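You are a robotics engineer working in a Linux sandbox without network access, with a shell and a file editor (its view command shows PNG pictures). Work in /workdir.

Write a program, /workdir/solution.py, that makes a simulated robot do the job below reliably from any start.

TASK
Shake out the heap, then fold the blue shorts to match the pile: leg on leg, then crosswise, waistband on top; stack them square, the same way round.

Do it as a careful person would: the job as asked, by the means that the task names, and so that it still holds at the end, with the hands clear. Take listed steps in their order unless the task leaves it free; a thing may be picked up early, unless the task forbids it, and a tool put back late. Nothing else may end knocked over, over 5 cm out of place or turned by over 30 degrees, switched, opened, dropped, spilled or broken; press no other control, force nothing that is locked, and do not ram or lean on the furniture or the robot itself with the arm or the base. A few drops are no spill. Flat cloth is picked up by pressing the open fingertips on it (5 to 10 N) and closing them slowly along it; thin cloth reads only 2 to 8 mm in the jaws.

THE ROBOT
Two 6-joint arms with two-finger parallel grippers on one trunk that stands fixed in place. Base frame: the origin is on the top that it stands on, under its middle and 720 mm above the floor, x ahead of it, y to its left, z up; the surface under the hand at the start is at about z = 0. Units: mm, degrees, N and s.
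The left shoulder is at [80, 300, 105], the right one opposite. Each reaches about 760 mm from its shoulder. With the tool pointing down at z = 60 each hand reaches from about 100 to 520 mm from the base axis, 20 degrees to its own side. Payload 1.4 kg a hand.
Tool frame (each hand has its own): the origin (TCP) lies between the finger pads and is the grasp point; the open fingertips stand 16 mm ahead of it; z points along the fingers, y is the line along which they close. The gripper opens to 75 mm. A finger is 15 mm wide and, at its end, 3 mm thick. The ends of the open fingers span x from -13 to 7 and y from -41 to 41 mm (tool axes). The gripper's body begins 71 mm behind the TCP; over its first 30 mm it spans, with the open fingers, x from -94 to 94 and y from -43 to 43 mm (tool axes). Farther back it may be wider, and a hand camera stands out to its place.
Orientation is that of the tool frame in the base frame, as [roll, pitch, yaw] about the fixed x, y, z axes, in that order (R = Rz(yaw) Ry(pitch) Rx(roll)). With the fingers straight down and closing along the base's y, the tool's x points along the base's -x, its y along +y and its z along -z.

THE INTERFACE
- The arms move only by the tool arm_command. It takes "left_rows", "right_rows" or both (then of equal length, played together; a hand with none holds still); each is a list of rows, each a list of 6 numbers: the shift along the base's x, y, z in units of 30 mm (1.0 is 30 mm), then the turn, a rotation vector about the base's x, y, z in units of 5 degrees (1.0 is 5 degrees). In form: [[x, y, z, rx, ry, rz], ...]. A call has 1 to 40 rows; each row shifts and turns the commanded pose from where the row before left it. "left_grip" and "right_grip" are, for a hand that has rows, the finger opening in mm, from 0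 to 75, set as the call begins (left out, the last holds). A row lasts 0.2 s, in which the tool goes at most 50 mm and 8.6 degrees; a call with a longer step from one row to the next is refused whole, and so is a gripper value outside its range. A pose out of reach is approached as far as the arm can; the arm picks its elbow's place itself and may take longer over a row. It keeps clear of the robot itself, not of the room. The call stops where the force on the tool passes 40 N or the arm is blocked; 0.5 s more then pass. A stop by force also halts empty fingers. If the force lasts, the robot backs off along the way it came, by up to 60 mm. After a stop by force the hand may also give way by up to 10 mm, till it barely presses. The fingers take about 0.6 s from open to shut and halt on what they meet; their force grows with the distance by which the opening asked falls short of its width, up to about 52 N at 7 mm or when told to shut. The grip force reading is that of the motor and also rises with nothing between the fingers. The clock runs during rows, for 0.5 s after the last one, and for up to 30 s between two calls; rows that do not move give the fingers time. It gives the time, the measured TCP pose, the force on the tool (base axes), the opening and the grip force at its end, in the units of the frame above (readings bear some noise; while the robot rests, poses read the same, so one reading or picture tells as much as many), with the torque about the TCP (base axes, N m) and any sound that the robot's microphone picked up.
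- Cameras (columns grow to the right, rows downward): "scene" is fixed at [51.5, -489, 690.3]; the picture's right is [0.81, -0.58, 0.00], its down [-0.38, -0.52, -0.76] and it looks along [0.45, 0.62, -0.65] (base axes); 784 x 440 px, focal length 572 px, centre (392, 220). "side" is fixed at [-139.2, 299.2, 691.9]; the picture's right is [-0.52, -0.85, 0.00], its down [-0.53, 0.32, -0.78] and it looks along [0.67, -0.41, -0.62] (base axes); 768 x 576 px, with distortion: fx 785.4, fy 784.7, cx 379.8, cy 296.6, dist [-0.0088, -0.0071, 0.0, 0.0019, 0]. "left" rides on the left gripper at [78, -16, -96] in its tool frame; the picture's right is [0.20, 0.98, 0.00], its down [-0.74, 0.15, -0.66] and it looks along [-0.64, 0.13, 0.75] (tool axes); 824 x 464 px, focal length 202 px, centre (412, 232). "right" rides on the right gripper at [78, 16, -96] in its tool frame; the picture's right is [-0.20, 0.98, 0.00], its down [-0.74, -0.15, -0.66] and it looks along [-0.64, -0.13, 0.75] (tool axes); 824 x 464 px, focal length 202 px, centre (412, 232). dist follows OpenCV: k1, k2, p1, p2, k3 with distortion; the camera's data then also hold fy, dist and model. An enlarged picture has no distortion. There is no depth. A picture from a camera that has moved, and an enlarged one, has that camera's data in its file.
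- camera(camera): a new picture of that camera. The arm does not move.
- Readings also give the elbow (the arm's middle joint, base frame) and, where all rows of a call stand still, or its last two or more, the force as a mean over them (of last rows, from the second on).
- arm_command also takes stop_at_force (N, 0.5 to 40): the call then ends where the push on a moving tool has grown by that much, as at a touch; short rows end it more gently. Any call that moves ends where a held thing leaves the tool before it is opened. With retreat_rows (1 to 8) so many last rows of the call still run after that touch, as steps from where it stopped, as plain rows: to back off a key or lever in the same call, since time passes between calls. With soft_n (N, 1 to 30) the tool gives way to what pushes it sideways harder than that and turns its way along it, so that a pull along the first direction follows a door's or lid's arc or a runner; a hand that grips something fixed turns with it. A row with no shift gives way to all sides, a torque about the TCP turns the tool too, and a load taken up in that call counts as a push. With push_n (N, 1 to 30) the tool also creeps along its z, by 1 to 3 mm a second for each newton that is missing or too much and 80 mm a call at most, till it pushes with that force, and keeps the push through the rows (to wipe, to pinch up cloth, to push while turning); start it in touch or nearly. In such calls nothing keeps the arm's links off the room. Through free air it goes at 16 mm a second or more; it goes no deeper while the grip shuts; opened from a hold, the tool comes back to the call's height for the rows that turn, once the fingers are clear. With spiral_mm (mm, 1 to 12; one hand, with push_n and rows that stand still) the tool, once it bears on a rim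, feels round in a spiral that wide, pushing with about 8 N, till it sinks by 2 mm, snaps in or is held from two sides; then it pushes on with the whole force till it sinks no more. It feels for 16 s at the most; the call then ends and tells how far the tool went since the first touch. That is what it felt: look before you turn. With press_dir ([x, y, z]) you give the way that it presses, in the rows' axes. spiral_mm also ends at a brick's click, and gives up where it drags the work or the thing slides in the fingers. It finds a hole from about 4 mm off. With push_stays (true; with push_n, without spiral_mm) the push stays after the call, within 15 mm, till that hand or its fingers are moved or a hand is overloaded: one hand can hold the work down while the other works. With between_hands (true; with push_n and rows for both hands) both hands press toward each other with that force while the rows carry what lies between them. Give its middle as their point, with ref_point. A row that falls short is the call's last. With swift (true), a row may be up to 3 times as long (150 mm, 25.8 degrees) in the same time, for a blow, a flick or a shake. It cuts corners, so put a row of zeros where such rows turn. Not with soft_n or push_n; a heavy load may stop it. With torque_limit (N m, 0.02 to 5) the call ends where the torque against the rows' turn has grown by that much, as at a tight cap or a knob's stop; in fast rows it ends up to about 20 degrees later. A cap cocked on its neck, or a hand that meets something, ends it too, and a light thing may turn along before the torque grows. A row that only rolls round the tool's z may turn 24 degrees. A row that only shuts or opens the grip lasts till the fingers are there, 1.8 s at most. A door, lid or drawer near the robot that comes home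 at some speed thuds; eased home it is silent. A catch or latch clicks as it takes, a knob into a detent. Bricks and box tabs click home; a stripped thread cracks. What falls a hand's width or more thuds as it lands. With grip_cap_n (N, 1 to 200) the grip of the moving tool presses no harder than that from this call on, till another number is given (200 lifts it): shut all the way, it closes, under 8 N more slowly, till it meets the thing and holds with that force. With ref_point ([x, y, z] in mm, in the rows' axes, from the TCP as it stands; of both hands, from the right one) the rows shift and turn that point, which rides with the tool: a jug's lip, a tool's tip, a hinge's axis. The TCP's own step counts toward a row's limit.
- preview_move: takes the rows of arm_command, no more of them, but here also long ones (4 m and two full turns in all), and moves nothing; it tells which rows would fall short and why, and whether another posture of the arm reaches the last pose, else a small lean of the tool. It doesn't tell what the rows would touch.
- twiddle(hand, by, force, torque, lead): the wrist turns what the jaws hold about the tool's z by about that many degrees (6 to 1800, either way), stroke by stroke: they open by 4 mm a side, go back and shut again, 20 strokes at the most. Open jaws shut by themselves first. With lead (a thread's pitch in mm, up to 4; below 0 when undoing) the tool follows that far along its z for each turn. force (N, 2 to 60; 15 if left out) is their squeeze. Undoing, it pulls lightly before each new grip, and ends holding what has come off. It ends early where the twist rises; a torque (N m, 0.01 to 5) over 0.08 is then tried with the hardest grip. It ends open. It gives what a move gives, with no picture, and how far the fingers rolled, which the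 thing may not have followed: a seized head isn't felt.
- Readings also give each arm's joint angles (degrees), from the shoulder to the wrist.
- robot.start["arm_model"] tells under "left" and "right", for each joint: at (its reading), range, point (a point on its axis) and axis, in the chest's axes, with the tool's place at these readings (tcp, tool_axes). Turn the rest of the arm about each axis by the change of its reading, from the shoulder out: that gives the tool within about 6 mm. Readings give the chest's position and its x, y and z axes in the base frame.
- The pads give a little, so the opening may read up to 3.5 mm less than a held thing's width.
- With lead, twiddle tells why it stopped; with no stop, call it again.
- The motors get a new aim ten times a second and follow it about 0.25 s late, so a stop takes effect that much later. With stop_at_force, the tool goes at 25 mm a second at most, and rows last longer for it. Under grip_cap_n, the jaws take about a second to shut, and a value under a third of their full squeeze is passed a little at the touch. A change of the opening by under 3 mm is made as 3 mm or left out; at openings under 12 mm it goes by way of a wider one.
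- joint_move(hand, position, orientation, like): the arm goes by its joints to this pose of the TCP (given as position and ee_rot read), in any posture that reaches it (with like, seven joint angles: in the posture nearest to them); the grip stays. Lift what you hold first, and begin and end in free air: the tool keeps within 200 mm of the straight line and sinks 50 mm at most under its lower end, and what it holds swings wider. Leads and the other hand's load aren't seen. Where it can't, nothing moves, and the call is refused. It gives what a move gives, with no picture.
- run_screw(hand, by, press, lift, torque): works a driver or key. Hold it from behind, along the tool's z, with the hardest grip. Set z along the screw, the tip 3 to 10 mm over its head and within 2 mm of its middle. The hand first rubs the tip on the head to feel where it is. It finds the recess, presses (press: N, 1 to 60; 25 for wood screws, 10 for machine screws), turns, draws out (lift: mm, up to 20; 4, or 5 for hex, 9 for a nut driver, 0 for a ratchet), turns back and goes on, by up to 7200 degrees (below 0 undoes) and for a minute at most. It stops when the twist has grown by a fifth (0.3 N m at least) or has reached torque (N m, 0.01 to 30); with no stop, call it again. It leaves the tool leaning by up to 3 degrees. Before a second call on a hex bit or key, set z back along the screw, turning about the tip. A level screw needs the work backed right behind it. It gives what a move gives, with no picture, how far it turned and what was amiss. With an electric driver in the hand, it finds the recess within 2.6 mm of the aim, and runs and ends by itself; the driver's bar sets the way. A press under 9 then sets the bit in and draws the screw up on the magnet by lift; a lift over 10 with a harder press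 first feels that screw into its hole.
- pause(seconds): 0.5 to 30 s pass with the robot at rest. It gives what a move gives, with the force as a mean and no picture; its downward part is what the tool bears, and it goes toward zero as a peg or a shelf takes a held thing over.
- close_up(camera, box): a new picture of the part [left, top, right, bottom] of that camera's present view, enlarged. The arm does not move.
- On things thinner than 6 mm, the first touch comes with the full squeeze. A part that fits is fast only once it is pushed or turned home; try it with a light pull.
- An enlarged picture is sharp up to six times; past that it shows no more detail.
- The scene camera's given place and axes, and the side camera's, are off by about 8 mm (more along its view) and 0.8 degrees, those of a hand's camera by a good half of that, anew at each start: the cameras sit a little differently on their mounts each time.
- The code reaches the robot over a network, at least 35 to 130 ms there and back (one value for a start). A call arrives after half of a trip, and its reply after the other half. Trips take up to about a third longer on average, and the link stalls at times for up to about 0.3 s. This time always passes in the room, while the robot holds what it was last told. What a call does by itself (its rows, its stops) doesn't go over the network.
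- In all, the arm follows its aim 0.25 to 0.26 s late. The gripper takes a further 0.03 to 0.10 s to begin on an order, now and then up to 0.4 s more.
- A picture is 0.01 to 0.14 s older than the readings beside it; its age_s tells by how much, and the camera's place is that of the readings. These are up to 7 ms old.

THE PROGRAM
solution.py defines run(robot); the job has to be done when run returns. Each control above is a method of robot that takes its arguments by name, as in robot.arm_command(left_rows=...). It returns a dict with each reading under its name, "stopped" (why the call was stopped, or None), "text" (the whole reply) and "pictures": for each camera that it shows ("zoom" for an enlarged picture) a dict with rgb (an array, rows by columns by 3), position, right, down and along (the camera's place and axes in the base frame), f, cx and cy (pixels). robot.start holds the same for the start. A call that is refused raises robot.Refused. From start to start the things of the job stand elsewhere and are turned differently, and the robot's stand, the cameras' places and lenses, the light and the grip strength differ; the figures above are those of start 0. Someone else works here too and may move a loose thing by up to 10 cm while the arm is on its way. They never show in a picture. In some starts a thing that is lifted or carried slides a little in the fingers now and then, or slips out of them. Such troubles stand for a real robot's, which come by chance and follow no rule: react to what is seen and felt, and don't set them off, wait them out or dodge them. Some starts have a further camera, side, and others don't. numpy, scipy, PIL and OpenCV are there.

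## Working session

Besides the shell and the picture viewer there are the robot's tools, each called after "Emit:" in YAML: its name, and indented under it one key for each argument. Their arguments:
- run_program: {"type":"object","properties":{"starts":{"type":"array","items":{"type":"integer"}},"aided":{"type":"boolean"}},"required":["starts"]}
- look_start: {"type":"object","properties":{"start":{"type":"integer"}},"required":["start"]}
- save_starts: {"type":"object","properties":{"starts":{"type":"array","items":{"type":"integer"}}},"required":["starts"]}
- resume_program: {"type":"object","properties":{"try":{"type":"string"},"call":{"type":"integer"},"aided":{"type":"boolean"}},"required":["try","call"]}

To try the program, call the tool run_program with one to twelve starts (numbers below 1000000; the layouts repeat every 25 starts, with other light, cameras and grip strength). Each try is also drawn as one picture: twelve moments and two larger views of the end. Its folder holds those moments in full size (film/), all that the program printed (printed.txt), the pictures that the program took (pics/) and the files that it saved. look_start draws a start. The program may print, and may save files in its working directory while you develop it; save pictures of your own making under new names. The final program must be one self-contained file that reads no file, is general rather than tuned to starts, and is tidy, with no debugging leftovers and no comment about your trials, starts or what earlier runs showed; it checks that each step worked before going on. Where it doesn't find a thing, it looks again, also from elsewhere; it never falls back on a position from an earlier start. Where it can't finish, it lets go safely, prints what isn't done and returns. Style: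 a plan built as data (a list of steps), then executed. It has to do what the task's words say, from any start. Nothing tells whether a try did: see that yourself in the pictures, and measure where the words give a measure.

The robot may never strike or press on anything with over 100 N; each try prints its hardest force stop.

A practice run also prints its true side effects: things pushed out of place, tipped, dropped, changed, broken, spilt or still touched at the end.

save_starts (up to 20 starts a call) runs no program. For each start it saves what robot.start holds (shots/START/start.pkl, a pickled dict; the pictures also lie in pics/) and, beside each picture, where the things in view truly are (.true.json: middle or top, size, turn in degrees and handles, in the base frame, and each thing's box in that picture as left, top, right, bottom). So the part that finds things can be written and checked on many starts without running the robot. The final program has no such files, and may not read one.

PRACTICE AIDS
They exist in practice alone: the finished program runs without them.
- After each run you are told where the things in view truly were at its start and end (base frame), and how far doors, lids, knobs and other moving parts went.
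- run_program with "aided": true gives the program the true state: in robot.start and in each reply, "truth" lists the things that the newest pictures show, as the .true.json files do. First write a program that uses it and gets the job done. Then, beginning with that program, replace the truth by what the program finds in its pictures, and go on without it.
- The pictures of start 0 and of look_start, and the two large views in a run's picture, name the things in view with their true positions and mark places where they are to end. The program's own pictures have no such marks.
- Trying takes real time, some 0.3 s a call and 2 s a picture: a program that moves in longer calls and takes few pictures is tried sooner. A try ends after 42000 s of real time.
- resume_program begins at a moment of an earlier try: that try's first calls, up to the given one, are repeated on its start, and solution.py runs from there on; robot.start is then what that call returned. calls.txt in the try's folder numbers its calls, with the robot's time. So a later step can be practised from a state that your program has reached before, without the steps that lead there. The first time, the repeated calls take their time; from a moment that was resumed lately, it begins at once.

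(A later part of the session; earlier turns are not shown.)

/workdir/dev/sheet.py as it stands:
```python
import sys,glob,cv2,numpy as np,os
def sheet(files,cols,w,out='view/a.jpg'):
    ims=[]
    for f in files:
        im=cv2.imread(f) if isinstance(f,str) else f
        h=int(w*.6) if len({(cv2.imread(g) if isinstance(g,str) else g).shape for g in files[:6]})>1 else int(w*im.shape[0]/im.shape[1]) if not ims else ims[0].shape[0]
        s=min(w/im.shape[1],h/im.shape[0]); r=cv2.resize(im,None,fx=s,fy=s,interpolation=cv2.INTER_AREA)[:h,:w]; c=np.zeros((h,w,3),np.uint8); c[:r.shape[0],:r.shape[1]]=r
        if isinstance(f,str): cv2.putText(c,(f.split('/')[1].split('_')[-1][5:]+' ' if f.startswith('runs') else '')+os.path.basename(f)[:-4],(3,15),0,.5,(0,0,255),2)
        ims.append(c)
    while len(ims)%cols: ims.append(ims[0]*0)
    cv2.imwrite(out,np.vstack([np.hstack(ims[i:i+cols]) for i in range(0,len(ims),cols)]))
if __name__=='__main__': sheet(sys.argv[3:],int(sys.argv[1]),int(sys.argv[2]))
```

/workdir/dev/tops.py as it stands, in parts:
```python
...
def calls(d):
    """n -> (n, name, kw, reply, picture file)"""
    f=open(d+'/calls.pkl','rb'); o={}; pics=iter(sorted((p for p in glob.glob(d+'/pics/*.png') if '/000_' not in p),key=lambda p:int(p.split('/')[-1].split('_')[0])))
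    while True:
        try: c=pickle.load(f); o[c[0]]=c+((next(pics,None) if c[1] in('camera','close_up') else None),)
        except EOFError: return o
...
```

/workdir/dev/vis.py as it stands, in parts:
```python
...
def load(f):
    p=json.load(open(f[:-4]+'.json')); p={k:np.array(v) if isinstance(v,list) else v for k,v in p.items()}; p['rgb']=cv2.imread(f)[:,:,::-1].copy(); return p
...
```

```bash
cd /workdir; cat src/h_job.py
```

```text
# ---------------------------------------------------------------------------- the job

FOLD = 261.5        # from the waistband's edge to the crosswise fold
PILE_SEEN = np.array([-2, -6, 273, 286])  # the pile's edges as they show at the stack's height
SHORT = WAIST - 62  # with less between the hands than this, an end of the waistband is loose
# Ways, as (x, z), to lay hanging shorts down: stretched out, or with a pleat to keep the hems near.
STRETCHED = [(330, 190), (250, 70), (190, 14)]
PLEATED = [(360, 335), (275, 320), (285, 280), (380, 195), (255, 105), (180, 62), (178, 14)]


class Job:
    """The steps of the job. Each ends with a look at the shorts, to see that it worked."""

    def __init__(self, robot):
        self.arms = Arms(robot)
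        self.eyes = Eyes(robot, self.arms)
        self.hands = Hands(self.arms, self.eyes)
        self.pile = self.pile_view = None  # the frame of the pile's top shorts, and a view of them
        self.desk = self.grid = None       # the frame and the cells of the place beside the pile
        self.barred = self.view = None     # the cells that the pile covers; the shorts as last seen
        self.waist_near = False            # whether they lie with their waistband toward the robot
        self.taut = WAIST                  # their span between the hands when they last hung
        self.loose = 0                     # the hand beyond which some waistband then hung
        self.join = 0.0                    # how far to the left their legs should meet
        self.leg = 165.0                   # how wide each leg has to lie
        self.fold = None                   # where their fold was held, in the pile's frame

    def find_pile(self, pictures):
        grid = Grid((250, -100), (500, 700), 3.0)
        shorts = self.view is not None and grown(filled(grid, self.view.outline), 5)
        view = View(grid, pictures, 40, shorts)
        pile, overlap = fit(view, FOLDED)
        log("pile", pile, overlap)
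        if overlap < 0.8:
            raise Trouble("the pile is not in view")
        self.pile, self.pile_view = pile, view
        self.arms.planner.bumps[2:] = [(pile.place(MIDDLE), 180, 45)]

    def survey(self):
        pictures = self.eyes.survey()
        self.find_pile(pictures)
        self.desk = Frame(np.array([0, np.clip(self.pile.place(MIDDLE)[1] + 410, -40, 175)]), 0)
        self.grid = Grid(self.desk.place([400, 0]), (340, 360), 2.0)
        self.barred = grown(filled(self.grid, self.pile.place(FOLDED)), 14)
        self.see(pictures[-2:])

    def see(self, pictures):
        line = View(self.grid, pictures, barred=self.barred).outline
        box = np.array([at(point, z) for point in line[::5] for z in (0, 40)])
        self.view = View(self.grid, [self.eyes.enlarged(p, box) for p in pictures],
                         barred=self.barred)

    def look(self):
        try:
            self.see(self.eyes.look(LOOKS[0]))
        except Trouble:
            self.see(self.eyes.look(LOOKS[1]))

    def hang(self, span, shakes):
        """Holds the shorts up, draws them taut and shakes them; gives the span that it took."""
        hands, y = self.hands, self.desk.origin[1]
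        hands.carry([hands.both([330, self.arms.tips()[:, 1].mean(), 300],
                                (hands.span() + span) / 2), hands.both([400, y, 560], span)], 60)
        while hands.span() > span - 25 and span < 560:
            span += 40
            hands.carry([hands.both([400, y, 560], span)])
        hands.shake(hands.both([400, y, 560], span), shakes, (50, 0, -90))
        self.taut = hands.span()
        log("span", round(span), round(self.taut))
        return span

    def lay(self, way, aslant=0):
        """Lays the hanging shorts along a way, moving to the right by twice aslant as they land."""
        y = self.desk.origin[1]
        self.hands.carry([
            self.hands.both([x, y + aslant * np.interp(z, (14, 190, 470), (-1, 1, 0)), z],
                            self.taut + 12) for x, z in [(620, 470), (480, 380), *way]], 45)

    def lay_end_out(self):
        """Lays the shorts down so that the waistband's loose end trails out to the side."""
        side = 1 - 2 * self.loose
        self.lay(STRETCHED, 45 * side)
        self.hands.carry([moved({self.loose: self.arms.aim(self.loose)}, [0, -60 * side, 0])])
        self.hands.release()
        self.waist_near = True
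        self.look()

    def lay_down(self):
        """Lays down what a hand still holds, with the held place toward the robot."""
        hands, tips = self.hands, self.arms.tips()
        hands.held = {h: place for h, place in hands.held.items() if self.arms.width(h) > 0.8}
        if any(tips[h, 2] > 90 for h in hands.held):
            self.waist_near = False
            y = self.desk.origin[1] + sum(120 * (2 * h - 1) for h in hands.held)
            span = hands.span() if len(hands.held) == 2 else 300
            hands.twist = {0: -130, 1: -50}
            top = hands.both([380, y, 620], span)
            hands.carry([hands.both(at(tips.mean(0), max(300, tips[0, 2])), span), top], 50)
            hands.shake(top, 2, (50, 0, -90))
            way = [(600, 500), (480, 400), *PLEATED[:4], (230, 50), (195, 14)]
            hands.carry([hands.both([x, y, z], span) for x, z in way], 45)
        hands.release()

    def let_go(self, troubles):
        """Frees the hands, as gently as it can; tells whether it could."""
        for way in (self.lay_down, self.hands.lower, self.hands.release, self.hands.release):
            try:
                way()
                return True
            except troubles as trouble:
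                print(f"Could not put the shorts down: {trouble}.")
        return False

    def withdraw(self, troubles):
        try:
            self.arms.travel(LOOKS[0])
        except troubles as trouble:
            print(f"Could not take the hands away: {trouble}.")

    def look_again(self):
        if self.view is not None and not np.allclose(self.arms.q, LOOKS[0]):
            self.look()

    def make_room(self):
        """Draws a heap that lies against the left arm's foot away from it."""
        corner, (pleat, _) = heap_holds(self.view)
        if norm(pleat - BASES[0, :2]) < 150:
            self.hands.pinch(self.view, {1: from_outside(*corner, 18, 50)}, lift=12)
            self.hands.carry([moved({1: self.arms.aim(1)}, [70, -100, 0])], 30)
            self.hands.release()
            self.look()

    def shake_out(self):
        hands = self.hands
        corner, (pleat, forth) = heap_holds(self.view)
        self.draw("heap", [corner[0], pleat])  # log
        hands.pinch(self.view, {0: from_outside(pleat, forth, 12, 38)}, lift=9)
        aside = self.arms.aim(0).point + at(40 * along(heading(forth) - 50), 0)
        hands.carry([{0: replace(self.arms.aim(0), point=aside, lean=(0, -0.4))}], 30)
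        hands.pinch(self.view, {1: from_outside(*corner, 18, 50)})
        # The pleat is held double: turned like this, its loose end points away from the shorts.
        hands.twist = {0: -135, 1: np.clip(wrap(self.arms.aim(1).yaw), -60, 60) - 90}
        self.hang(290, 3)
        self.loose = 0
        self.lay_end_out()

    def toss(self):
        """Takes the shorts up by a corner far from the last hold, and lays them down afresh."""
        hands = self.hands
        for tip, outward in sorted(self.view.corners(), key=lambda c: -norm(c[0] - hands.last)):
            h = int(self.desk.local(tip)[1] < 0)
            pinches = {h: from_outside(tip, outward, 18, 50)}
            if hands.stance(pinches, 0)[0] < 60:
                hands.pinch(self.view, pinches)
                above = at(self.desk.place([380, 150 - 300 * h]), 200)
                hands.carry([{h: replace(self.arms.aim(h), point=above)}])
                self.lay_down()
                self.look()
                return

    def beside_loose_end(self, tips):
        """Where to hold the waistband so that a covered or bunched end falls open, if it is so."""
        end, other = tips[self.loose], tips[1 - self.loose]
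        width, way = norm(end - other), unit(end - other)
        seams = self.view.outline[waistband(self.view)]
        if len(seams) > 30 and norm(seams - end).min() > 60:
            return seams[norm(seams - other - 150 * way).argmin()]
        if width < self.taut + 5:
            return end - way * min(110, WAIST - width, width - 130)
        return None

    def spread(self):
        hands, beside = self.hands, None
        if self.waist_near:
            tips = waist_corners(self.view, self.desk)
            beside = self.beside_loose_end(tips) if self.taut < SHORT else None
            if beside is not None:
                tips[self.loose] = beside
            ends = [(tip, -90) for tip in tips]
        else:
            ends = waistband_ends(self.view, hands.last)
        self.draw("first", [e[0] for e in ends])  # log
        hands.pinch(self.view, {
            h: Pinch(Frame(tip, way).place([8 - 16 * h, 10 + 6 * hands.misses[h]]), way, 40,
                     least=1.9) for h, (tip, way) in enumerate(ends)})
        span = self.hang(hands.span() + 70, 3)
        if self.taut < SHORT:
            if beside is None:
                self.loose = int(self.arms.width(1) > self.arms.width(0))
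            self.lay_end_out()
            raise Trouble("the hands held only a part of the waistband")
        self.lay(STRETCHED)
        self.peek()  # log
        self.hang(span, 2)
        self.lay(PLEATED)
        hands.release()
        self.waist_near, self.join = self.taut < WAIST + 15, 0.0
        self.look()
        if not self.waist_near:
            raise Trouble("the hands did not hold the waistband")
        log("legs", np.round(leg_widths(self.view, self.desk, self.join)))
        if min(leg_widths(self.view, self.desk, self.join)) < self.leg:
            self.leg -= 15  # a leg that keeps its turn here can still fall open in the next fold
            raise Trouble("a leg lies doubled over")

    def pair_legs(self):
        """Lays the legs' inner corners so close together that one pinch takes both."""
        for most in (25, 27, 32, 40):
            left, right = self.desk.place(inner_hem_corners(self.view, self.desk, self.join))
            log("hems", left, right)
            if abs(left - right)[0] < 20 and norm(left - right) < most:
                return
            self.join = self.desk.local(right)[1]
            self.draw("pair", [left, right])  # log
            self.hands.pinch(self.view, {0: Pinch(left + [-16, 22], -75, 40)}, lift=20)
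            self.hands.carry([moved({0: self.arms.aim(0)}, at(right - left + [0, 9], -8))])
            self.arms.settle([0], 4, 1)
            self.hands.release(30)
            self.look()
        raise Trouble("the legs do not stay side by side")

    def fold_lengthwise(self):
        hands = self.hands
        middle = waist_middle(self.view, *waist_corners(self.view, self.desk))
        left, right = self.desk.place(inner_hem_corners(self.view, self.desk, self.join))
        self.draw("MI", [middle, left, right])  # log
        hands.pinch(self.view, {
            0: Pinch(middle + [52, 0], 0, 60, 120, least=3.5),
            1: Pinch((left + right) / 2 - [24, 0], heading(left - right + [0, 60]) - 90, 75, 70,
                     least=2.85)})
        self.waist_near = False
        tips, y, span = self.arms.tips(), self.desk.origin[1] + 25, 400
        top = hands.both([390, y, 390], span)
        hands.carry([hands.both([370, tips[:, 1].mean(), 200], hands.span() + 50,
                                heading(tips[0] - tips[1]) % 360 - 25),
                     hands.both([380, y, 330], span - 35, 120), top], 50)
        hands.shake(top, 2, (30, 0, -60))
        log("span", round(hands.span()))
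        if self.arms.width(0) < 3.2:
            hands.held.pop(1)
            self.arms.wait(1, {1: 45})
            raise Trouble("a layer of the waistband slid out of the jaws")
        span = min(span, hands.span() + 12)
        # The table is known to reach as far out as the line of the pile's far side.
        depth = (FOLDED[1, 0] - self.pile.local(self.desk.origin)[0]) / along(self.pile.angle)[0]
        lane = Frame(self.desk.place([np.clip(depth - 235, 215, 250), -25]), 12)
        hands.carry([hands.both(at(lane.place([x, 0]), z), span, 102, (0.8, 0.1))
                     for x, z in [(390, 300), (390, 150), (90, 100), (0, 14)]], 45)
        hands.release(25, [(-35, -7, 8)] * 2)
        self.look()
        self.draw("half")  # log
        log("overlap", fit(self.view, HALVED, [-78])[1])
        if fit(self.view, HALVED, [-78])[1] < 0.855:
            raise Trouble("the legs do not lie on each other")

    def check_pile(self):
        if bared(self.eyes.take(1), self.pile_view, self.pile.place(MIDDLE)) > 400:
            self.find_pile(self.eyes.look(LOOKS[2]) + self.eyes.look(LOOKS[1]))

    def fold_onto_pile(self):
        hands, pile = self.hands, self.pile
        shorts = fit(self.view, HALVED, [-78])[0]
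        line = shorts.local(self.view.outline)
        waist = np.median(line[(line[:, 0] < 100) & (abs(line[:, 1] - 90) < 60), 0])
        shorts.origin = shorts.place([waist, 0])
        cloth = shorts.local(self.view.points)
        # A ridge that an earlier pinch has left goes half to each side of the fold.
        fold = FOLD - np.clip((HALVED[:, 0].max() - cloth[:, 0].max()) / 2, 0, 25)
        across = cloth[abs(cloth[:, 0] - fold) < 10, 1]
        inner, outer = across.min(), across.max()
        # A slant in the fold swings the hems outward, the more so the narrower the shorts lie.
        slant = np.clip(11 + 0.2 * (FOLDED[2, 1] + 2 - outer + inner), 6, 16)
        ends = shorts.place([[fold + slant, outer - 32 - 16 * hands.misses[0]],
                             [fold - slant, inner + 38]])
        log("halved", round(shorts.angle), round(waist, 1), cloth.min(0), cloth.max(0))
        # The fingers on the waistband's side stand still, so that its layers stay together.
        hands.pinch(self.view, {
            h: Pinch(ends[h], shorts.angle + 80, 75, roll, drift=-40 * along(shorts.angle - 10),
                     least=least, either_way=False)
            for h, (roll, least) in enumerate([(-106, 4.5 - 0.5 * hands.misses[0]), (-144, 3.5)])})
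        grips = shorts.local(np.array([hands.held[0], hands.held[1]]))
        length, span = grips[:, 0].mean() - 12, norm(grips[0] - grips[1]) - 5
        side, angle = 124 + grips[:, 1].mean() - (inner + outer) / 2, 87.8
        log("grips", grips.round().tolist(), round(span), round(hands.span()))
        log("across", round(inner), round(outer), round(slant), round(side))
        taut = span + 48  # slack between the hands would let the hems curl inward

        def over_pile(ahead, z, span=taut, lean=1.8):
            aims = hands.both(at(pile.place([ahead, side]), z), span, pile.angle + angle)
            aims[0].lean = lean * along(pile.angle + 28)
            return aims

        first = next(s for s in range(2, 200, 5)
                     if norm(pile.place([s - 15, grips[1, 1]]) - BASES[1, :2]) > 132)
        between = self.desk.place([300, -240])
        hands.carry([hands.both(at(ends.mean(0), 110), taut, shorts.angle + angle),
                     hands.both(at(ends.mean(0), 340), taut, shorts.angle + angle + 10),
                     hands.both(at(between, length + 123), taut, pile.angle + 70),
                     over_pile(first + 10, length + 103)], 45)
        self.peek()  # log
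        log("span", round(hands.span()), self.arms.q[0].round(), (self.arms.body(self.arms.q)[1][0] @ [-95, 0, 29]).round())
        way = [(first, length + 58), (first + 5, length - 2), (first + 75, length - 32),
               (length - 30, 105, taut, 0.3), (length, 66, span, 0)]
        hands.carry([over_pile(*stop) for stop in way], 30)
        self.arms.settle((0, 1), 3, 2)
        log("placed", first, pile.local(self.arms.tips()).round().tolist(), self.arms.tips()[:, 2].round())
        self.fold = pile.local(self.arms.tips())
        hands.release(30, [at(reach * along(pile.angle), 22) for reach in (0, 20)])
        self.view = None

    def see_stack(self):
        """A view of the stack; and how far its near, right, far and left edge have moved."""
        grid = Grid(self.pile.place(MIDDLE), 230, 2.0, self.pile.angle)
        view = View(grid, self.eyes.look(LOOKS[1]) + self.eyes.look(LOOKS[2], [1]), 50)
        cloth = self.pile.local(view.points)
        self.note(view.pictures)  # log
        return view, np.r_[cloth.min(0), cloth.max(0)] - PILE_SEEN

    def straighten_legs(self):
        """Holds the waistband down and tugs the legs' side till it just covers the pile's."""
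        hands, pile, spot = self.hands, self.pile, np.array([115, 245])
        waist, reach = pile.place([30, 90]), unit(pile.place(spot) - BASES[0, :2])
        for _ in range(2):
            view, off = self.see_stack()
            lack = 16 - off[3]
            log("lack", round(lack))
            if not 10.5 < abs(lack) < 45:
                return
            hands.pinch(view, {0: Pinch(pile.place(spot), heading(reach), 36, lean=0.5 * reach),
                               1: Pinch(waist, heading(waist - BASES[1, :2]), 30, least=0)}, 18)
            log("took", (pile.local(hands.held[0]) - spot).round())
            spot = pile.local(hands.held[0]) + [0, 18 * np.sign(lack)]
            pulled = replace(self.arms.aim(0), point=at(pile.place(spot), 60), lean=0.5 * reach)
            hands.carry([{0: pulled}], 15)
            self.arms.settle([0], 2, 2)
            log("tugged", (pile.local(self.arms.tips()[0]) - spot).round(), self.arms.tips()[0, 2].round())
            hands.release(30)

    def smooth(self):
        """Pats down what is left standing up: the waistband's end, and both ends of the fold."""
        for place in ([22, self.fold[0, 1] - 65], *(self.fold + [8, 0])):
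            self.hands.pat(self.pile.place(place), 50)

    def check_stack(self):
        off = self.see_stack()[1]
        log("edges", off.round())
        if abs(off).max() > 25:
            raise Trouble(f"an edge of the shorts lies {abs(off).max():.0f} mm from the pile's")


# ---------------------------------------------------------------------------- the plan

@dataclass
class Step:
    name: str
    action: object
    back: int = 0   # how far to go back if it fails twice, or after taking the cloth up
    tries: int = 4
    remedy: object = None  # what to do first once it has failed thrice without taking the cloth up


PLAN = [
    Step("find the pile and the heap", Job.survey, tries=2),
    Step("make room round the heap", Job.make_room, back=-1),
    Step("shake out the heap", Job.shake_out, back=-1),
    Step("spread the shorts by their waistband", Job.spread, tries=10, remedy=Job.toss),
    Step("lay the legs side by side", Job.pair_legs, back=1, tries=3),
    Step("fold leg on leg", Job.fold_lengthwise, back=2, tries=3),
    Step("see where the pile is", Job.check_pile, tries=2),
    Step("fold crosswise onto the pile", Job.fold_onto_pile, back=4, tries=3),
    Step("lay the legs' side on the pile's", Job.straighten_legs, back=-1),
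    Step("smooth the shorts", Job.smooth, back=-1),
    Step("have the stack square", Job.check_stack, tries=1),
]
TIME_LIMIT = 1000  # s


def run(robot):
    # An outline that lacks the part that is sought in it gives a ValueError or an IndexError.
    carry_out(Job(robot), PLAN, (Trouble, robot.Refused, ValueError, IndexError))


def carry_out(job, plan, troubles):
    index, failed, stuck, failures = 0, False, 0, [0] * len(plan)
    while index < len(plan):
        step, lifts = plan[index], job.hands.lifts
        try:
            if failed:
                job.look_again()
            if stuck >= 3 and step.remedy:
                step.remedy(job)
            step.action(job)
            index, failed, stuck = index + 1, False, 0
        except troubles as trouble:
            print(f"Could not {step.name}: {trouble}.")
            log("TROUBLE", step.name, trouble)
            failed, failures[index] = True, failures[index] + 1
            spent = failures[index] >= step.tries or job.arms.reading["time_s"] > TIME_LIMIT
            free = job.let_go(troubles)
            if spent or not free:
                if free:
                    job.withdraw(troubles)
                print("Not done: " + "; ".join(step.name for step in plan[index:]) + ".")
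                return
            stuck = 0 if job.hands.lifts > lifts else stuck + 1
            if not stuck or failures[index] > 1:
                index -= step.back
    print("The shorts lie folded on the pile.")
```

```bash
cd /workdir; cat src/c_pics.py src/e_eyes.py src/f_shapes.py
```

```text
# ---------------------------------------------------------------------------- pictures

def blueness(rgb):
    rgb = rgb.astype(np.float32) + 8
    return np.log(2 * rgb[..., 2] / (rgb[..., 0] + rgb[..., 1]))


def blurred(layer, cells):
    return cv2.GaussianBlur(layer.astype(np.float32), (0, 0), cells)


def disc(radius):
    size = 2 * int(round(radius)) + 1
    return cv2.getStructuringElement(cv2.MORPH_ELLIPSE, (size, size))


def grown(mask, radius):
    """A mask grown by so many cells, or shrunk if they are fewer than none."""
    change = cv2.dilate if radius > 0 else cv2.erode
    return change(mask.astype(np.uint8), disc(abs(radius))) > 0


class Grid:
    """Square cells on the table around a middle; rows run along the heading given."""

    def __init__(self, middle, half, cell, angle=0.0):
        self.middle, self.cell = np.asarray(middle, float)[:2], cell
        self.axes = np.array([along(angle), along(angle + 90)])
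        self.half = (np.ones(2) * half / cell).astype(int)
        self.shape = tuple(2 * self.half + 1)
        self.points = self.place(np.stack(np.indices(self.shape), -1))

    def place(self, cells):
        return self.middle + (cells - self.half) * self.cell @ self.axes

    def cells(self, points):
        return (np.asarray(points)[..., :2] - self.middle) @ self.axes.T / self.cell + self.half

    def raised(self, z):
        return np.dstack([self.points, np.zeros(self.shape) + z])

    def read(self, layer, points):
        cells = np.clip(np.rint(self.cells(points)).astype(int), 0, 2 * self.half)
        return layer[cells[..., 0], cells[..., 1]]

    def outline(self, mask):
        """Points 2 mm apart, anticlockwise round the largest patch."""
        found, _ = cv2.findContours(mask.astype(np.uint8), cv2.RETR_EXTERNAL, cv2.CHAIN_APPROX_NONE)
        line = self.place(max(found, key=cv2.contourArea)[:, 0, ::-1])
        line = (np.roll(line, 1, 0) + 2 * line + np.roll(line, -1, 0)) / 4
        way = np.r_[0, np.cumsum(norm(np.diff(line, axis=0)))]
        return np.stack([np.interp(np.arange(0, way[-1], 2), way, v) for v in line.T], 1)


class Picture:
    """A picture from a hand's camera, with that camera's place, axes (as columns) and lens."""

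    def __init__(self, data, h, q, home):
        self.h, self.q, self.home = h, q, home
        self.rgb = np.ascontiguousarray(data["rgb"], np.uint8)
        self.place = np.array(data["position"], float)
        self.axes = np.array([data["right"], data["down"], data["along"]], float).T
        self.focus, self.centre = data["f"], np.array([data["cx"], data["cy"]], float)
        blue, red = blueness(self.rgb[::4, ::4]).ravel(), self.rgb[::4, ::4, 0].ravel()
        warm = blue <= max(-0.12, blue.min())
        wood = warm & (red >= np.percentile(red[warm], 75))
        self.wood_blue, self.wood_red = np.median(blue[wood]), np.median(red[wood])
        tips, axes, balls = skeleton(q)
        self.mount = (self.place - tips[h]) @ axes[h], axes[h].T @ self.axes
        self.errors = np.zeros(12)
        self.agreement = 0.0  # the share of its features that lie where other pictures have them
        self.clear = np.ones(self.rgb.shape[:2], np.uint8)  # 0 where an arm is in the way
        for ball in [*balls[h, :4], *balls[1 - h, :9]]:
            depth = (ball - self.place) @ self.axes[:, 2]
            if depth > 80:
                middle = tuple(int(v) for v in self.pixels(ball))
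                cv2.circle(self.clear, middle, int(self.focus * 55 / depth), 0, -1)

    def camera(self, errors):
        """The camera's place and axes, given the errors of six joints, its seat and its turn."""
        tips, axes, _ = Body(self.home, errors[..., None, :6])(self.q)
        tip, tool = tips[..., self.h, :], axes[..., self.h, :, :]
        turn = Rotation.from_rotvec(errors[..., 9:], degrees=True).as_matrix()
        seat = (tool * (self.mount[0] + errors[..., None, 6:9])).sum(-1)
        return tip + seat, tool @ turn @ self.mount[1]

    def corrected(self, errors):
        self.errors, (self.place, self.axes) = errors, self.camera(errors)
        return self

    def pixels(self, points):
        seen = (points - self.place) @ self.axes
        return self.centre + self.focus * seen[..., :2] / np.maximum(seen[..., 2:], 1e-2)

    def rays(self, pixels):
        """Directions in the camera's own axes."""
        flat = (pixels - self.centre) / self.focus
        return unit(np.concatenate([flat, np.ones_like(flat[..., :1])], -1))

    def sample(self, points):
        """The colours in which points appear, and which of them are in view."""
        uv = self.pixels(points).astype(np.float32)
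        inside = cv2.remap(self.clear, uv, None, cv2.INTER_NEAREST) > 0
        return cv2.remap(self.rgb, uv, None, cv2.INTER_LINEAR, None, cv2.BORDER_REPLICATE), inside

    def sort(self, points):
        """1 where points appear on blue cloth, -1 where on wood, 0 where hidden or unseen."""
        rgb, inside = self.sample(points)
        rgb = cv2.GaussianBlur(rgb, (0, 0), 0.7)
        blue = blueness(rgb) - self.wood_blue
        cloth = grown(grown(blue > 0.43, -1), 2) & (blue > 0.3)
        wood = grown((blue < 0.15) & (rgb[..., 0] > 0.42 * self.wood_red), 1) & ~cloth
        return (1.0 * cloth - wood).astype(np.float32) * inside

    def lines(self, points):
        """How much a raster of points, 1 mm apart, looks like thin dark lines on the cloth."""
        shade = blurred(np.log(self.sample(points)[0][..., 1:].sum(-1) + 10), 1)
        dark = cv2.morphologyEx(shade, cv2.MORPH_BLACKHAT, disc(4))
        return np.minimum(dark, 0.1) * grown(self.sort(points) > 0, -3)


class View:
    """Cloth at one height, as from above: it is where no picture shows wood."""

    def __init__(self, grid, pictures, z=3.0, barred=False):
        self.grid, self.pictures, self.z = grid, pictures, z
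        self.open = ~(np.zeros(grid.shape, bool) | barred)
        votes = np.array([picture.sort(grid.raised(z)) for picture in pictures])
        self.sorts = np.where(votes.min(0) < 0, -1, votes.max(0)).astype(np.float32)
        blue = grown(grown((self.sorts > 0) & self.open, -2), 2)
        count, labels, stats, _ = cv2.connectedComponentsWithStats(blue.astype(np.uint8))
        if count < 2 or stats[1:, 4].max() * grid.cell ** 2 < 8000:
            raise Trouble("no blue cloth is in view")
        self.cloth = grown(labels == 1 + stats[1:, 4].argmax(), 2) & (self.sorts > 0)
        self.points = grid.points[self.cloth]
        self.area = len(self.points) * grid.cell ** 2
        self.outline = grid.outline(self.cloth)

    def bends(self):
        """For each point of the outline, the heading out of the cloth and the angle it makes."""
        before, after = (heading(np.roll(self.outline, k, 0) - self.outline) for k in (11, -11))
        angles = (before - after) % 360
        return after + angles / 2 + 180, angles

    def corners(self):
        """Tip and outward direction of each corner of the outline."""
        headings, angles = self.bends()
        sharpest = np.min([np.roll(angles, k) for k in range(-9, 10)], 0)
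        free = self.grid.read(grown(self.sorts < 0, 5), self.outline)
        return [(self.outline[i], along(headings[i]))
                for i in np.flatnonzero((angles <= sharpest) & (angles < 135) & free)]

    def lines(self, grid):
        return np.max([picture.lines(grid.raised(self.z)) for picture in self.pictures], 0)

    def creases(self, points):
        """How strongly the cloth's colour changes at these points, as at an edge or a fold."""
        low, high = points.reshape(-1, 2).min(0), points.reshape(-1, 2).max(0)
        fine = Grid((low + high) / 2, (high - low) / 2 + 10, 1.0)
        layers = []
        for picture in self.pictures:
            rgb, seen = picture.sample(fine.raised(self.z))
            shade = blurred(np.log(rgb[..., 1:].sum(-1) + 10), 1)
            change = cv2.morphologyEx(shade, cv2.MORPH_GRADIENT, disc(2))
            layers.append(change * grown(seen, -4))
        return fine.read(np.max(layers, 0), points)


# ---------------------------------------------------------------------------- looking

# Postures from which the hands' cameras look down on the table; the first sees its middle best.
LOOKS = np.array([[[-24, -21, 53, 83, -4, -87], [-26, 5, 61, 82, -54, 93]],
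                  [[26, 5, 61, 82, 54, -93], [24, -21, 53, 83, 4, 87]],
                  [[66, -17, 90, 83, 36, -108], [-70, -10, 80, 83, -36, 105]]], float)


class Eyes:
    """Takes pictures, and brings them all into one frame."""

    def __init__(self, robot, arms):
        self.robot, self.arms, self.marks, self.errors = robot, arms, [], np.zeros((2, 12))

    def take(self, h):
        data = self.robot.camera(camera=HANDS[h])["pictures"][HANDS[h]]
        picture = Picture(data, h, self.arms.measured(), self.arms.body.home)
        return picture.corrected(self.errors[h].copy())

    def enlarged(self, picture, points):
        """A sharper picture of these points, from a camera that has not moved since."""
        uv, size = picture.pixels(points), np.array(picture.rgb.shape[1::-1])
        low = np.clip(uv.min(0) - 15, 0, size - 60)
        high = np.clip(uv.max(0) + 15, low + 60, size)
        data = self.robot.close_up(camera=HANDS[picture.h], box=[int(v) for v in (*low, *high)])
        large = Picture(data["pictures"]["zoom"], picture.h, picture.q, picture.home)
        large.place, large.axes, large.wood_blue = picture.place, picture.axes, picture.wood_blue
        return large

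    def pose(self, looks, hands):
        goal = self.arms.q.copy()
        goal[list(hands)] = looks[list(hands)]
        self.arms.travel(goal, dict.fromkeys(hands, 75))
        self.arms.wait()
        return [self.take(h) for h in hands]

    def survey(self):
        for _ in range(2):
            self.errors = np.zeros((2, 12))
            pictures = [picture for looks in LOOKS[::-1] for picture in self.pose(looks, (0, 1))]
            self.errors[:, 6:9] = [mount_error(pictures[h::2]) for h in (0, 1)]
            self.marks = [Landmarks(p.corrected(self.errors[p.h].copy())) for p in pictures]
            self.errors += true_up(self.marks, lasting=LASTING)
            if min(picture.agreement for picture in pictures) > 0.15:
                break
        self.arms.planner.body = Body(self.arms.body.home, self.errors[:, :6])
        return pictures

    def look(self, looks, hands=(0, 1)):
        """Pictures from these postures, taken anew while one does not fit those of the survey."""
        for _ in range(3):
            pictures = self.pose(looks, hands)
            true_up([Landmarks(picture) for picture in pictures], self.marks)
            log("agree", [round(p.agreement, 2) for p in pictures])
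            if min(picture.agreement for picture in pictures) > 0.3:
                break
        return pictures


def bared(picture, view, point):
    """The area around a point where a view had cloth and a newer picture shows wood."""
    grid = view.grid
    inside = grown(view.cloth, -7) & (norm(grid.points - point) < 180)
    cv2.fillPoly(picture.clear, [GRIPPER_OUTLINE], 0)
    return (picture.sort(grid.raised(view.z))[inside] < 0).sum() * grid.cell ** 2


# ---------------------------------------------------------------------------- the shorts' shapes

WAIST = 370.0  # the width of the flat waistband
# Outlines from the middle of the waistband: along the centre fold, then to the left of it.
HALVED = np.array([[0, 0], [290, 0], [470, 40], [470, 285], [275, 268], [45, 192], [0, 190]])
FOLDED = np.array([[0, 0], [268, 0], [268, 266], [70, 286], [70, 205], [45, 192], [0, 190]])
MIDDLE = np.array([136, 145])  # of the folded shorts


@dataclass
class Frame:
    origin: np.ndarray
    angle: float

    def place(self, local):
        return self.origin + np.asarray(local) @ along(self.angle + np.array([0, 90]))

    def local(self, points):
        return (points[..., :2] - self.origin) @ along(self.angle + np.array([0, 90])).T


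def filled(grid, polygon):
    cells = np.rint(grid.cells(polygon)[:, ::-1] * 16).astype(np.int32)
    return cv2.fillPoly(np.zeros(grid.shape, np.uint8), [cells], 1, shift=4) > 0


def fit(view, shape, angles=range(0, 360, 30)):
    """The frame that lays a shape on the cloth of a view, and the share that they overlap."""
    moments = cv2.moments(np.float32(shape))
    middle = np.array([moments["m10"], moments["m01"]]) / moments["m00"]
    sides = np.roll(shape, -1, 0) - shape
    normals, fits = along(heading(sides) - 90), []
    outline = view.outline[view.grid.read(grown(view.open, -3), view.outline)]
    for angle in angles:
        frame = Frame(view.points.mean(0) - Frame(0, angle).place(middle), angle)
        for scale in (60, 40, 30, 20, 15, 10, 7, 5, 5, 5):
            line = frame.local(outline[::3])
            t = np.clip(((line[:, None] - shape) * sides).sum(-1) / norm(sides) ** 2, 0, 1)
            gaps = norm(line[:, None] - shape - t[..., None] * sides)
            normal, weight = normals[gaps.argmin(1)], 1 / (1 + (gaps.min(1) / scale) ** 2)
            off = ((line - shape[gaps.argmin(1)]) * normal).sum(1)
            slope = np.c_[normal, line[:, 0] * normal[:, 1] - line[:, 1] * normal[:, 0]]
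            step = np.linalg.lstsq(slope * weight[:, None], off * weight, rcond=None)[0]
            frame = Frame(frame.place(step[:2]), wrap(frame.angle + np.degrees(step[2])))
        mask = filled(view.grid, frame.place(shape)) & view.open
        fits.append((frame, (mask & view.cloth).sum() / (mask | view.cloth).sum()))
    return max(fits, key=lambda pair: pair[1])


def depths(line):
    """How far inside its hull each point of an outline lies."""
    hull = cv2.convexHull(np.float32(line))
    return np.array([cv2.pointPolygonTest(hull, tuple(p), True) for p in line])


def heap_holds(view):
    """The corner that juts farthest out of a heap, and the tip of the next pleat on its left.

    Each is given as a point of the outline and the direction out of the heap there.
    """
    depth, found = depths(view.outline), []
    for tip, outward in view.corners():
        order = (norm(view.outline - tip).argmin() - np.arange(len(depth))) % len(depth)
        notches = depth[order] - depth[order[0]]
        pleat = view.outline[np.roll(order, -notches[:35].argmax())]
        bulge = pleat[:50] @ along(heading(pleat[50] - pleat[0]) + 90)
        edge = pleat[:50][bulge > bulge.max() - 2].mean(0)
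        forth = along(heading(pleat[47] - pleat[34]) + 90)
        found.append((min(notches[:35].max(), notches[-35:].max()), (tip, outward), (edge, forth)))
    if not found:
        raise Trouble("the heap shows no corner")
    return max(found, key=lambda holds: holds[0])[1:]


def waistband(view):
    """For each point of the outline, whether the waistband's two seams run along inside it."""
    line = view.outline
    tangents = heading(np.roll(line, -8, 0) - np.roll(line, 8, 0))[::3, None] + [-12, -6, 0, 6, 12]
    depth, aside = np.mgrid[2:62, -16:17:2][..., None]
    patches = (line[::3, None, None, None] + depth * along(tangents + 90)[:, :, None, None]
               + aside * along(tangents)[:, :, None, None])
    points = np.insert(patches, 2, 10, axis=-1).reshape(len(tangents), -1, 3)
    clearness = 0
    for picture in view.pictures:
        rgb, seen = picture.sample(points)
        shade = np.log(rgb[..., 1:].sum(-1) + 10).reshape(patches.shape[:-1]).mean(-1)
        blue = seen & (blueness(rgb) - picture.wood_blue > 0.3)
        blue = blue.reshape(patches.shape[:-1]).all(-1)
        outer, inner = shade[..., :-6], shade[..., 6:]
        seam = np.minimum(outer, inner) - shade[..., 3:-3] - 0.3 * abs(outer - inner)
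        faint = np.max([(seam * blue[..., :-6])[..., k:k - 22] for k in range(8)], 0)
        clearness = np.maximum(clearness, np.minimum(seam[..., 22:], 2 * faint).max((1, 2)))
    smooth = np.median([np.roll(clearness, k) for k in range(-2, 3)], 0)
    return np.repeat(smooth > 0.025, 3)[:len(line)]


def waistband_ends(view, near):
    """Both ends of the waistband as far as it shows, best near a point; and the way it runs there.

    Seen from outside the cloth, the first is its left end, and it runs to the right.
    """
    line = view.outline
    found = np.flatnonzero(waistband(view))
    if len(found) < 15:
        raise Trouble("the waistband does not show")
    gaps = np.diff(found, append=found[0] + len(line))
    found = np.unwrap(np.roll(found, -1 - gaps.argmax()), period=len(line)).astype(int)
    found = found[0] + (found - found[0]) % len(line)
    pieces = np.split(found, 1 + np.flatnonzero(np.diff(found) > 7))
    found = np.concatenate([p for p in pieces if 4 * len(p) > max(map(len, pieces))])
    stretches = np.split(found, 1 + np.flatnonzero(np.diff(found) > 30))
    best = max(stretches, key=lambda s: 4 * len(s) - norm(line[s % len(line)] - near).min())
    ends = []
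    for last, way in ((best[0], -1), (best[-1], 1)):
        beyond = line[(last + way * np.arange(-20, 22)) % len(line)]
        outward = heading(beyond[18] - beyond[0])
        tip = beyond[15:][(beyond[15:] @ along(outward - 50 * way)).argmax()]
        ends.append((tip, outward + 90 * (1 - way)))
    return ends


def waist_corners(view, frame):
    """The left and the right end of the waistband, in a frame along the legs."""
    line = frame.local(view.outline)
    near = line[:, 0] < line[:, 0].min() + 75
    sharpness = np.clip(180 - view.bends()[1], 0, 100)[near, None]
    return view.outline[near][(line[near] @ [[-1, -1], [1.15, -0.9]] + sharpness / 5).argmax(0)]


def waist_middle(view, left, right):
    """The middle of the waistband's edge.

    As far as an end of the waistband may be tucked in, the centre seam tells where its middle is.
    """
    waist = Frame((left + right) / 2, heading(left - right) - 90)
    line = waist.local(view.outline)
    line = line[line[:, 0] < 70]
    sides = np.arange(-70, 71)
    edge = np.c_[line[abs(line[:, 1:] - sides).argmin(0), 0], sides]
    grid = Grid(waist.place([90, 0]), 100, 1.0, waist.angle)
    ways = np.arange(8, 80, 2)[:, None, None] * along(np.arange(-12, 13)) + [42, 0]
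    seams = grid.read(view.lines(grid), waist.place(edge[:, None, None] + ways))
    clearness = np.percentile(seams, 30, axis=1).max(1)
    best = (np.sqrt(clearness) / (1 + (sides / 50) ** 2)).argmax()
    tucked = max(0, int(WAIST - norm(left - right)) // 2)
    return waist.place(edge[np.clip(best, 70 - tucked, 70 + tucked)])


def inner_hem_corners(view, frame, join):
    """The left and the right leg's corner at the gap between them, in a frame along the legs.

    Where no gap shows, both are the end of the clearest crease near the side that join gives.
    """
    line = frame.local(view.outline)
    hems = (line[:, 0] > 280) & (abs(line[:, 1]) < 80)
    if not hems.any():
        raise Trouble("the legs do not lie out")
    gap = np.roll(line, -(depths(line) * hems).argmax(), 0)
    left, right = gap[:120], gap[-120:]
    left, right = left[(left @ [1, -0.8]).argmax()], right[(right @ [1, 0.8]).argmax()]
    if min(left[0], right[0]) > gap[0, 0] + 60:
        return left, right
    ends = line[hems]
    ways = np.arange(10, 80, 2)[:, None, None] * along(np.arange(156, 205, 2))
    seams = view.creases(frame.place(ends[:, None, None] + ways))
    clearness = np.percentile(seams, 35, axis=1).max(1) / (1 + ((ends[:, 1] - join) / 40) ** 2)
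    return (ends[clearness.argmax()],) * 2


def leg_widths(view, frame, join):
    """How wide the left and the right leg lie at their hems."""
    left, right = inner_hem_corners(view, frame, join)
    line = frame.local(view.outline)
    sides = line[line[:, 0] > min(left[0], right[0]) - 50, 1]
    return sides.max() - left[1], right[1] - sides.min()
```

```bash
cd /workdir; grep -n -i -B12 -A6 "refus\|farther" runs/043_start387/log.txt | cut -c1-220 | head -80; ls runs/043_start387 | head -30; cat dev/lg.sh dev/sum.sh dev/vs.py
```

```text
98-#79 t=135.3 real=1953 cpu=0.00 1 {'grip_cap_n': 45, 'left_grip': 0, 'right_grip': 0} L[182. 220.  17.] F[ 1. -0. 12.] w2.5/50 R[159. -91.  22.] F[ 1.  0. 15.] w4.0/50 n[170  63   2] 
99-#80 t=136.1 real=1973 cpu=0.00 1 {'grip_cap_n': 200, 'left_grip': 0, 'right_grip': 0} L[182. 220.  17.] F[ 0. -0. 11.] w2.5/50 R[159. -91.  22.] F[ 0.  0. 15.] w4.0/50 n[170  63   2] 
100-TRY 7 {0: (1.9, 40, 2.5, array([ 2.9, -2.1,  0.5])), 1: (1.9, 40, 4.0, array([12.8,  0.7,  3.4]))}
101-#81 t=137.6 real=2003 cpu=0.06 4  L[183. 218.  57.] F[-1.  1. -0.] w2.5/50 R[164. -89.  52.] F[-0.  0. -2.] w3.8/49 n[170  62   2] 
102-#82 t=141.4 real=2074 cpu=0.27 14 {'swift': True} L[381. 246. 554.] F[-0. -4. -2.] w2.3/50 R[ 359. -123.  572.] F[-0.  3. -3.] w3.6/50 n[342  69 515] 
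103-#83 t=144.5 real=2137 cpu=0.07 12 {'swift': True} L[374. 252. 564.] F[ 1. -4. -1.] w2.3/50 R[ 362. -124.  588.] F[-0.  5. -1.] w3.1/51 n[352  75 534] 
104-span 405 361
105-#84 t=151.0 real=2262 cpu=0.50 27 {'swift': True} L[219. 245.  53.] F[-0. -1. -0.] w2.2/50 R[385. 108.  41.] F[-2. -1.  4.] w2.9/50 n[310  97  13] STOP stopped in row 27 (left hand): the arm was blocked (arm near the
106-#85 t=151.8 real=2281 cpu=0.00 7 {'swift': True} L[218. 246.  53.] F[-0. -0. -1.] w2.2/50 R[385. 108.  42.] F[-0. -1.  4.] w2.9/50 n[310  97  13]  right hand out of reach, approached as far as the arm can: row 1 (row
107-#86 t=None real=2284 cpu=0.00 camera scene ([[663, -101, -6], [633, 280, 12], [220, 248, 35], [390, 79, 11], [310, 97, 13]], 0.45, 63.0)
108-#87 t=153.1 real=2310 cpu=0.38 18 {'swift': True} L[216. 246.  53.] F[ 2. -1. -0.] w2.2/50 R[385. 108.  42.] F[-1. -0.  2.] w2.9/50 n[310  97  13]  right hand out of reach, approached as far as the arm can: row 1 (ro
109-#88 t=153.9 real=2329 cpu=0.01 17 {'swift': True} L[213. 248.  56.] F[ 0. -1. -1.] w2.2/50 R[385. 108.  42.] F[-2. -2.  3.] w2.9/51 n[310  97  13]  right hand out of reach, approached as far as the arm can: row 1 (ro
110:TROUBLE spread the shorts by their waistband row 2 steps farther than a row can; nothing moved
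111-#89 t=155.3 real=2359 cpu=0.01 14 {'left_grip': 45, 'right_grip': 45} L[299. 213. 153.] F[-2.  0. -0.] w45.4/0 R[423.  98. 162.] F[-0. -0. -1.] w45.4/0 n[310  98  13]  right hand out of reach, approached as far as th
112-#90 t=159.9 real=2377 cpu=0.13 17  L[375. 271. 628.] F[-0.  0.  0.] w45.4/0 R[ 362. -150.  634.] F[-0.  1.  2.] w45.4/0 n[310  98  13] STOP stopped in row 17 (right hand): the arm was blocked; the commanded pose is n
113-#91 t=161.2 real=2379 cpu=0.00 1  L[380. 268. 621.] F[ 0. -0. -1.] w45.4/0 R[ 363. -153.  647.] F[-1.  0. -1.] w45.4/0 n[310  98  13] STOP stopped in row 1 (right hand): the arm was blocked; the commanded pose is now
114-#92 t=162.1 real=2380 cpu=0.00 1  L[380. 268. 624.] F[0. 0. 2.] w45.4/0 R[ 362. -151.  648.] F[-0.  0. -0.] w45.4/0 n[310  98  13]  stops so far: 3
115-#93 t=163.7 real=2381 cpu=0.11 24 {'swift': True, 'left_grip': 75, 'right_grip': 75} L[370. 270. 588.] F[1. 0. 2.] w75.1/0 R[ 370. -157.  640.] F[-0.  2.  1.] w75.1/0 n[310  98  13]  right hand out of reach, approach
116-#94 t=164.5 real=2382 cpu=0.01 20 {'swift': True, 'left_grip': 75, 'right_grip': 75} L[364. 268. 572.] F[0. 1. 2.] w75.1/0 R[ 373. -162.  633.] F[-1.  0.  1.] w75.1/0 n[310  98  13]  right hand out of reach, approach
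calls.pkl
calls.txt
film
film.png
log.txt
pics
printed.txt
solution.py
v00_heap.jpg
v00_heap.pkl
v01_first.jpg
v01_first.pkl
v02_first.jpg
v02_first.pkl
v03_first.jpg
v03_first.pkl
v04_first.jpg
v04_first.pkl
v05_first.jpg
v05_first.pkl
v06_first.jpg
v06_first.pkl
v07_first.jpg
v07_first.pkl
v08_first.jpg
v08_first.pkl
v09_first.jpg
v09_first.pkl
# lg.sh RUN START FROM TO : compact log
grep -v "camera\|close_up" runs/$1_start$2/log.txt | awk -v a=$3 -v b=$4 '/^#/{n=substr($1,2)+0} n>=a&&n<=b' | sed 's/real=[0-9]* cpu=[0-9.]*//; s/array//g; s/\.0\b//g; s/\. / /g; s/\.\]/]/g; s/  */ /g; s/, /,/g; s/hand out of reach,approached as far as the arm can: row [0-9]* //g; s/.swift.: True,\?//; s/\[ /[/g' | cut -c1-${5:-190}
for d in runs/$1_*; do printf "${d##*start} "; sed 's/array//g; s/  */ /g; s/\.0\b//g; s/, /,/g; s/\[ /[/g' $d/log.txt | grep -E "^($2)" | cut -c1-200 | sed "s/'//g" | tr '\n' '|'; echo; done
# vs.py RUN cols width name[,name] [starts...] : sheet of the program's drawn views
import sys,glob,os; sys.path.insert(0,'/workdir/dev')
from sheet import *
run,cols,w,names=sys.argv[1:5]; ds=[f'runs/{run}_start{s}' for s in sys.argv[5:]] or sorted(glob.glob(f'runs/{run}_*'),key=lambda d:int(d.split('start')[1].split('_')[0]))
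if os.path.exists('view/a.jpg'): os.remove('view/a.jpg')
sheet([cv2.resize(cv2.imread(f),(361,341)) if int(w)<=361 else cv2.imread(f) for d in ds for f in sorted(glob.glob(d+'/v*.jpg')) if any(n in f.split('/')[-1] for n in names.split(','))],int(cols),int(w))
```

```bash
cd /workdir; sed -n 105,109p runs/043_start387/log.txt | cut -c1-1200; sh dev/lg.sh 043 387 1 79 170 | grep -v "^#" | cut -c1-200; cat runs/043_start387/printed.txt | grep -v "^#" | head -30 | cut -c1-200
```

```text
#84 t=151.0 real=2262 cpu=0.50 27 {'swift': True} L[219. 245.  53.] F[-0. -1. -0.] w2.2/50 R[385. 108.  41.] F[-2. -1.  4.] w2.9/50 n[310  97  13] STOP stopped in row 27 (left hand): the arm was blocked (arm near the other arm); the commanded pose is now the measured one stops so far: 1 stopped in row 27 (left hand): the arm was blocked (arm near the other arm); the commanded pose is now the measured one
#85 t=151.8 real=2281 cpu=0.00 7 {'swift': True} L[218. 246.  53.] F[-0. -0. -1.] w2.2/50 R[385. 108.  42.] F[-0. -1.  4.] w2.9/50 n[310  97  13]  right hand out of reach, approached as far as the arm can: row 1 (row 1: joint 3, 4 at its end (1 is at the shoulder); short by 25.0 mm and 2.0 degrees) stops so far: 1
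#86 t=None real=2284 cpu=0.00 camera scene ([[663, -101, -6], [633, 280, 12], [220, 248, 35], [390, 79, 11], [310, 97, 13]], 0.45, 63.0)
#87 t=153.1 real=2310 cpu=0.38 18 {'swift': True} L[216. 246.  53.] F[ 2. -1. -0.] w2.2/50 R[385. 108.  42.] F[-1. -0.  2.] w2.9/50 n[310  97  13]  right hand out of reach, approached as far as the arm can: row 1 (row 1: joint 3, 4 at its end (1 is at the shoulder); short by 68.0 mm and 5.0 degrees) stops so far: 1
#88 t=153.9 real=2329 cpu=0.01 17 {'swift': True} L[213. 248.  56.] F[ 0. -1. -1.] w2.2/50 R[385. 108.  42.] F[-2. -2.  3.] w2.9/51 n[310  97  13]  right hand out of reach, approached as far as the arm can: row 1 (row 1: joint 3, 4 at its end (1 is at the shoulder); short by 71.0 mm and 5.0 degrees) stops so far: 1
pile Frame(origin=([316.3,-501.1]),angle=np.float64(2.6493129906036756)) 0.9420236787501526
pinch 0 [[-35,8,120,36,-4,-11],[-30,-10,80,78,0,0]] {0: (([319.,128.,0]),-25,-25)}
offs [[0,-2,-1]]
TRY 7 {0: (1.5,38,4.9,([-4.4,10.1,2.2]))}
pinch 0.3 [[-4,4,131,34,35,-4],[54,33,84,43,8,41]] {1: (([342.,55.,0]),17,14)}
offs [[0,0,0]]
TRY 7 {1: (1.5,50,2.5,([-7.4,2.5,4.6]))}
span 290 251
agree [np.float64(0.85),np.float64(0.85)]
pinch 0.1 [[-45,-4,133,46,1,43],[59,-2,130,42,-3,-29]] {0: (([229.,169.,0]),-90,-90),1: (([212.,-120.,0]),90,90)}
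offs [[0,1,-1],[0,2,0]]
TRY 7 {0: (1.9,40,2.9,([-3.9,0.3,-0 ])),1: (1.9,40,3.1,([10.6,2.5,3.1]))}
span 397 355
span 397 354
agree [np.float64(0.8),np.float64(0.85)]
legs [151 235]
TROUBLE spread the shorts by their waistband a leg lies doubled over
pinch 3 [[-51,-18,146,53,-4,50],[70,-0,129,46,-0,-17]] {0: (([180.,227.,0]),-90,-103),1: (([168.,-115.,0]),90,90)}
offs [[2,-2,-0],[1,2,-0]]
Could not spread the shorts by their waistband: a leg lies doubled over.
Could not spread the shorts by their waistband: row 2 steps farther than a row can; nothing moved.
Could not spread the shorts by their waistband: the cloth is out of reach.
Could not spread the shorts by their waistband: the cloth is out of reach.
Could not spread the shorts by their waistband: the cloth is out of reach.
Could not spread the shorts by their waistband: the cloth is out of reach.
Could not spread the shorts by their waistband: the cloth is out of reach.
Could not spread the shorts by their waistband: the cloth is out of reach.
Could not spread the shorts by their waistband: the cloth is out of reach.
Could not spread the shorts by their waistband: the arms were stopped (stopped in row 2 (right hand): the arm was blocked; the commanded pose is now the measured one).
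Could not put the shorts down: the arms were stopped (stopped in row 2 (right hand): the arm was blocked; the commanded pose is now the measured one).
Not done: spread the shorts by their waistband; lay the legs side by side; fold leg on leg; see where the pile is; fold crosswise onto the pile; lay the legs' side on the pile's; smooth the shorts; ha
```

```bash
cd /workdir; python3 dev/vs.py 043 4 360 end; python3 - <<'E'
import pickle
c=pickle.load(open('runs/043_start387/calls.pkl','rb'))
print(type(c),len(c))
print(type(c[83]), c[83].keys() if hasattr(c[83],'keys') else [type(x) for x in c[83]])
E
```

```text
<class 'tuple'> 4Traceback (most recent call last):
  File "<stdin>", line 4, in <module>
IndexError: tuple index out of range
```

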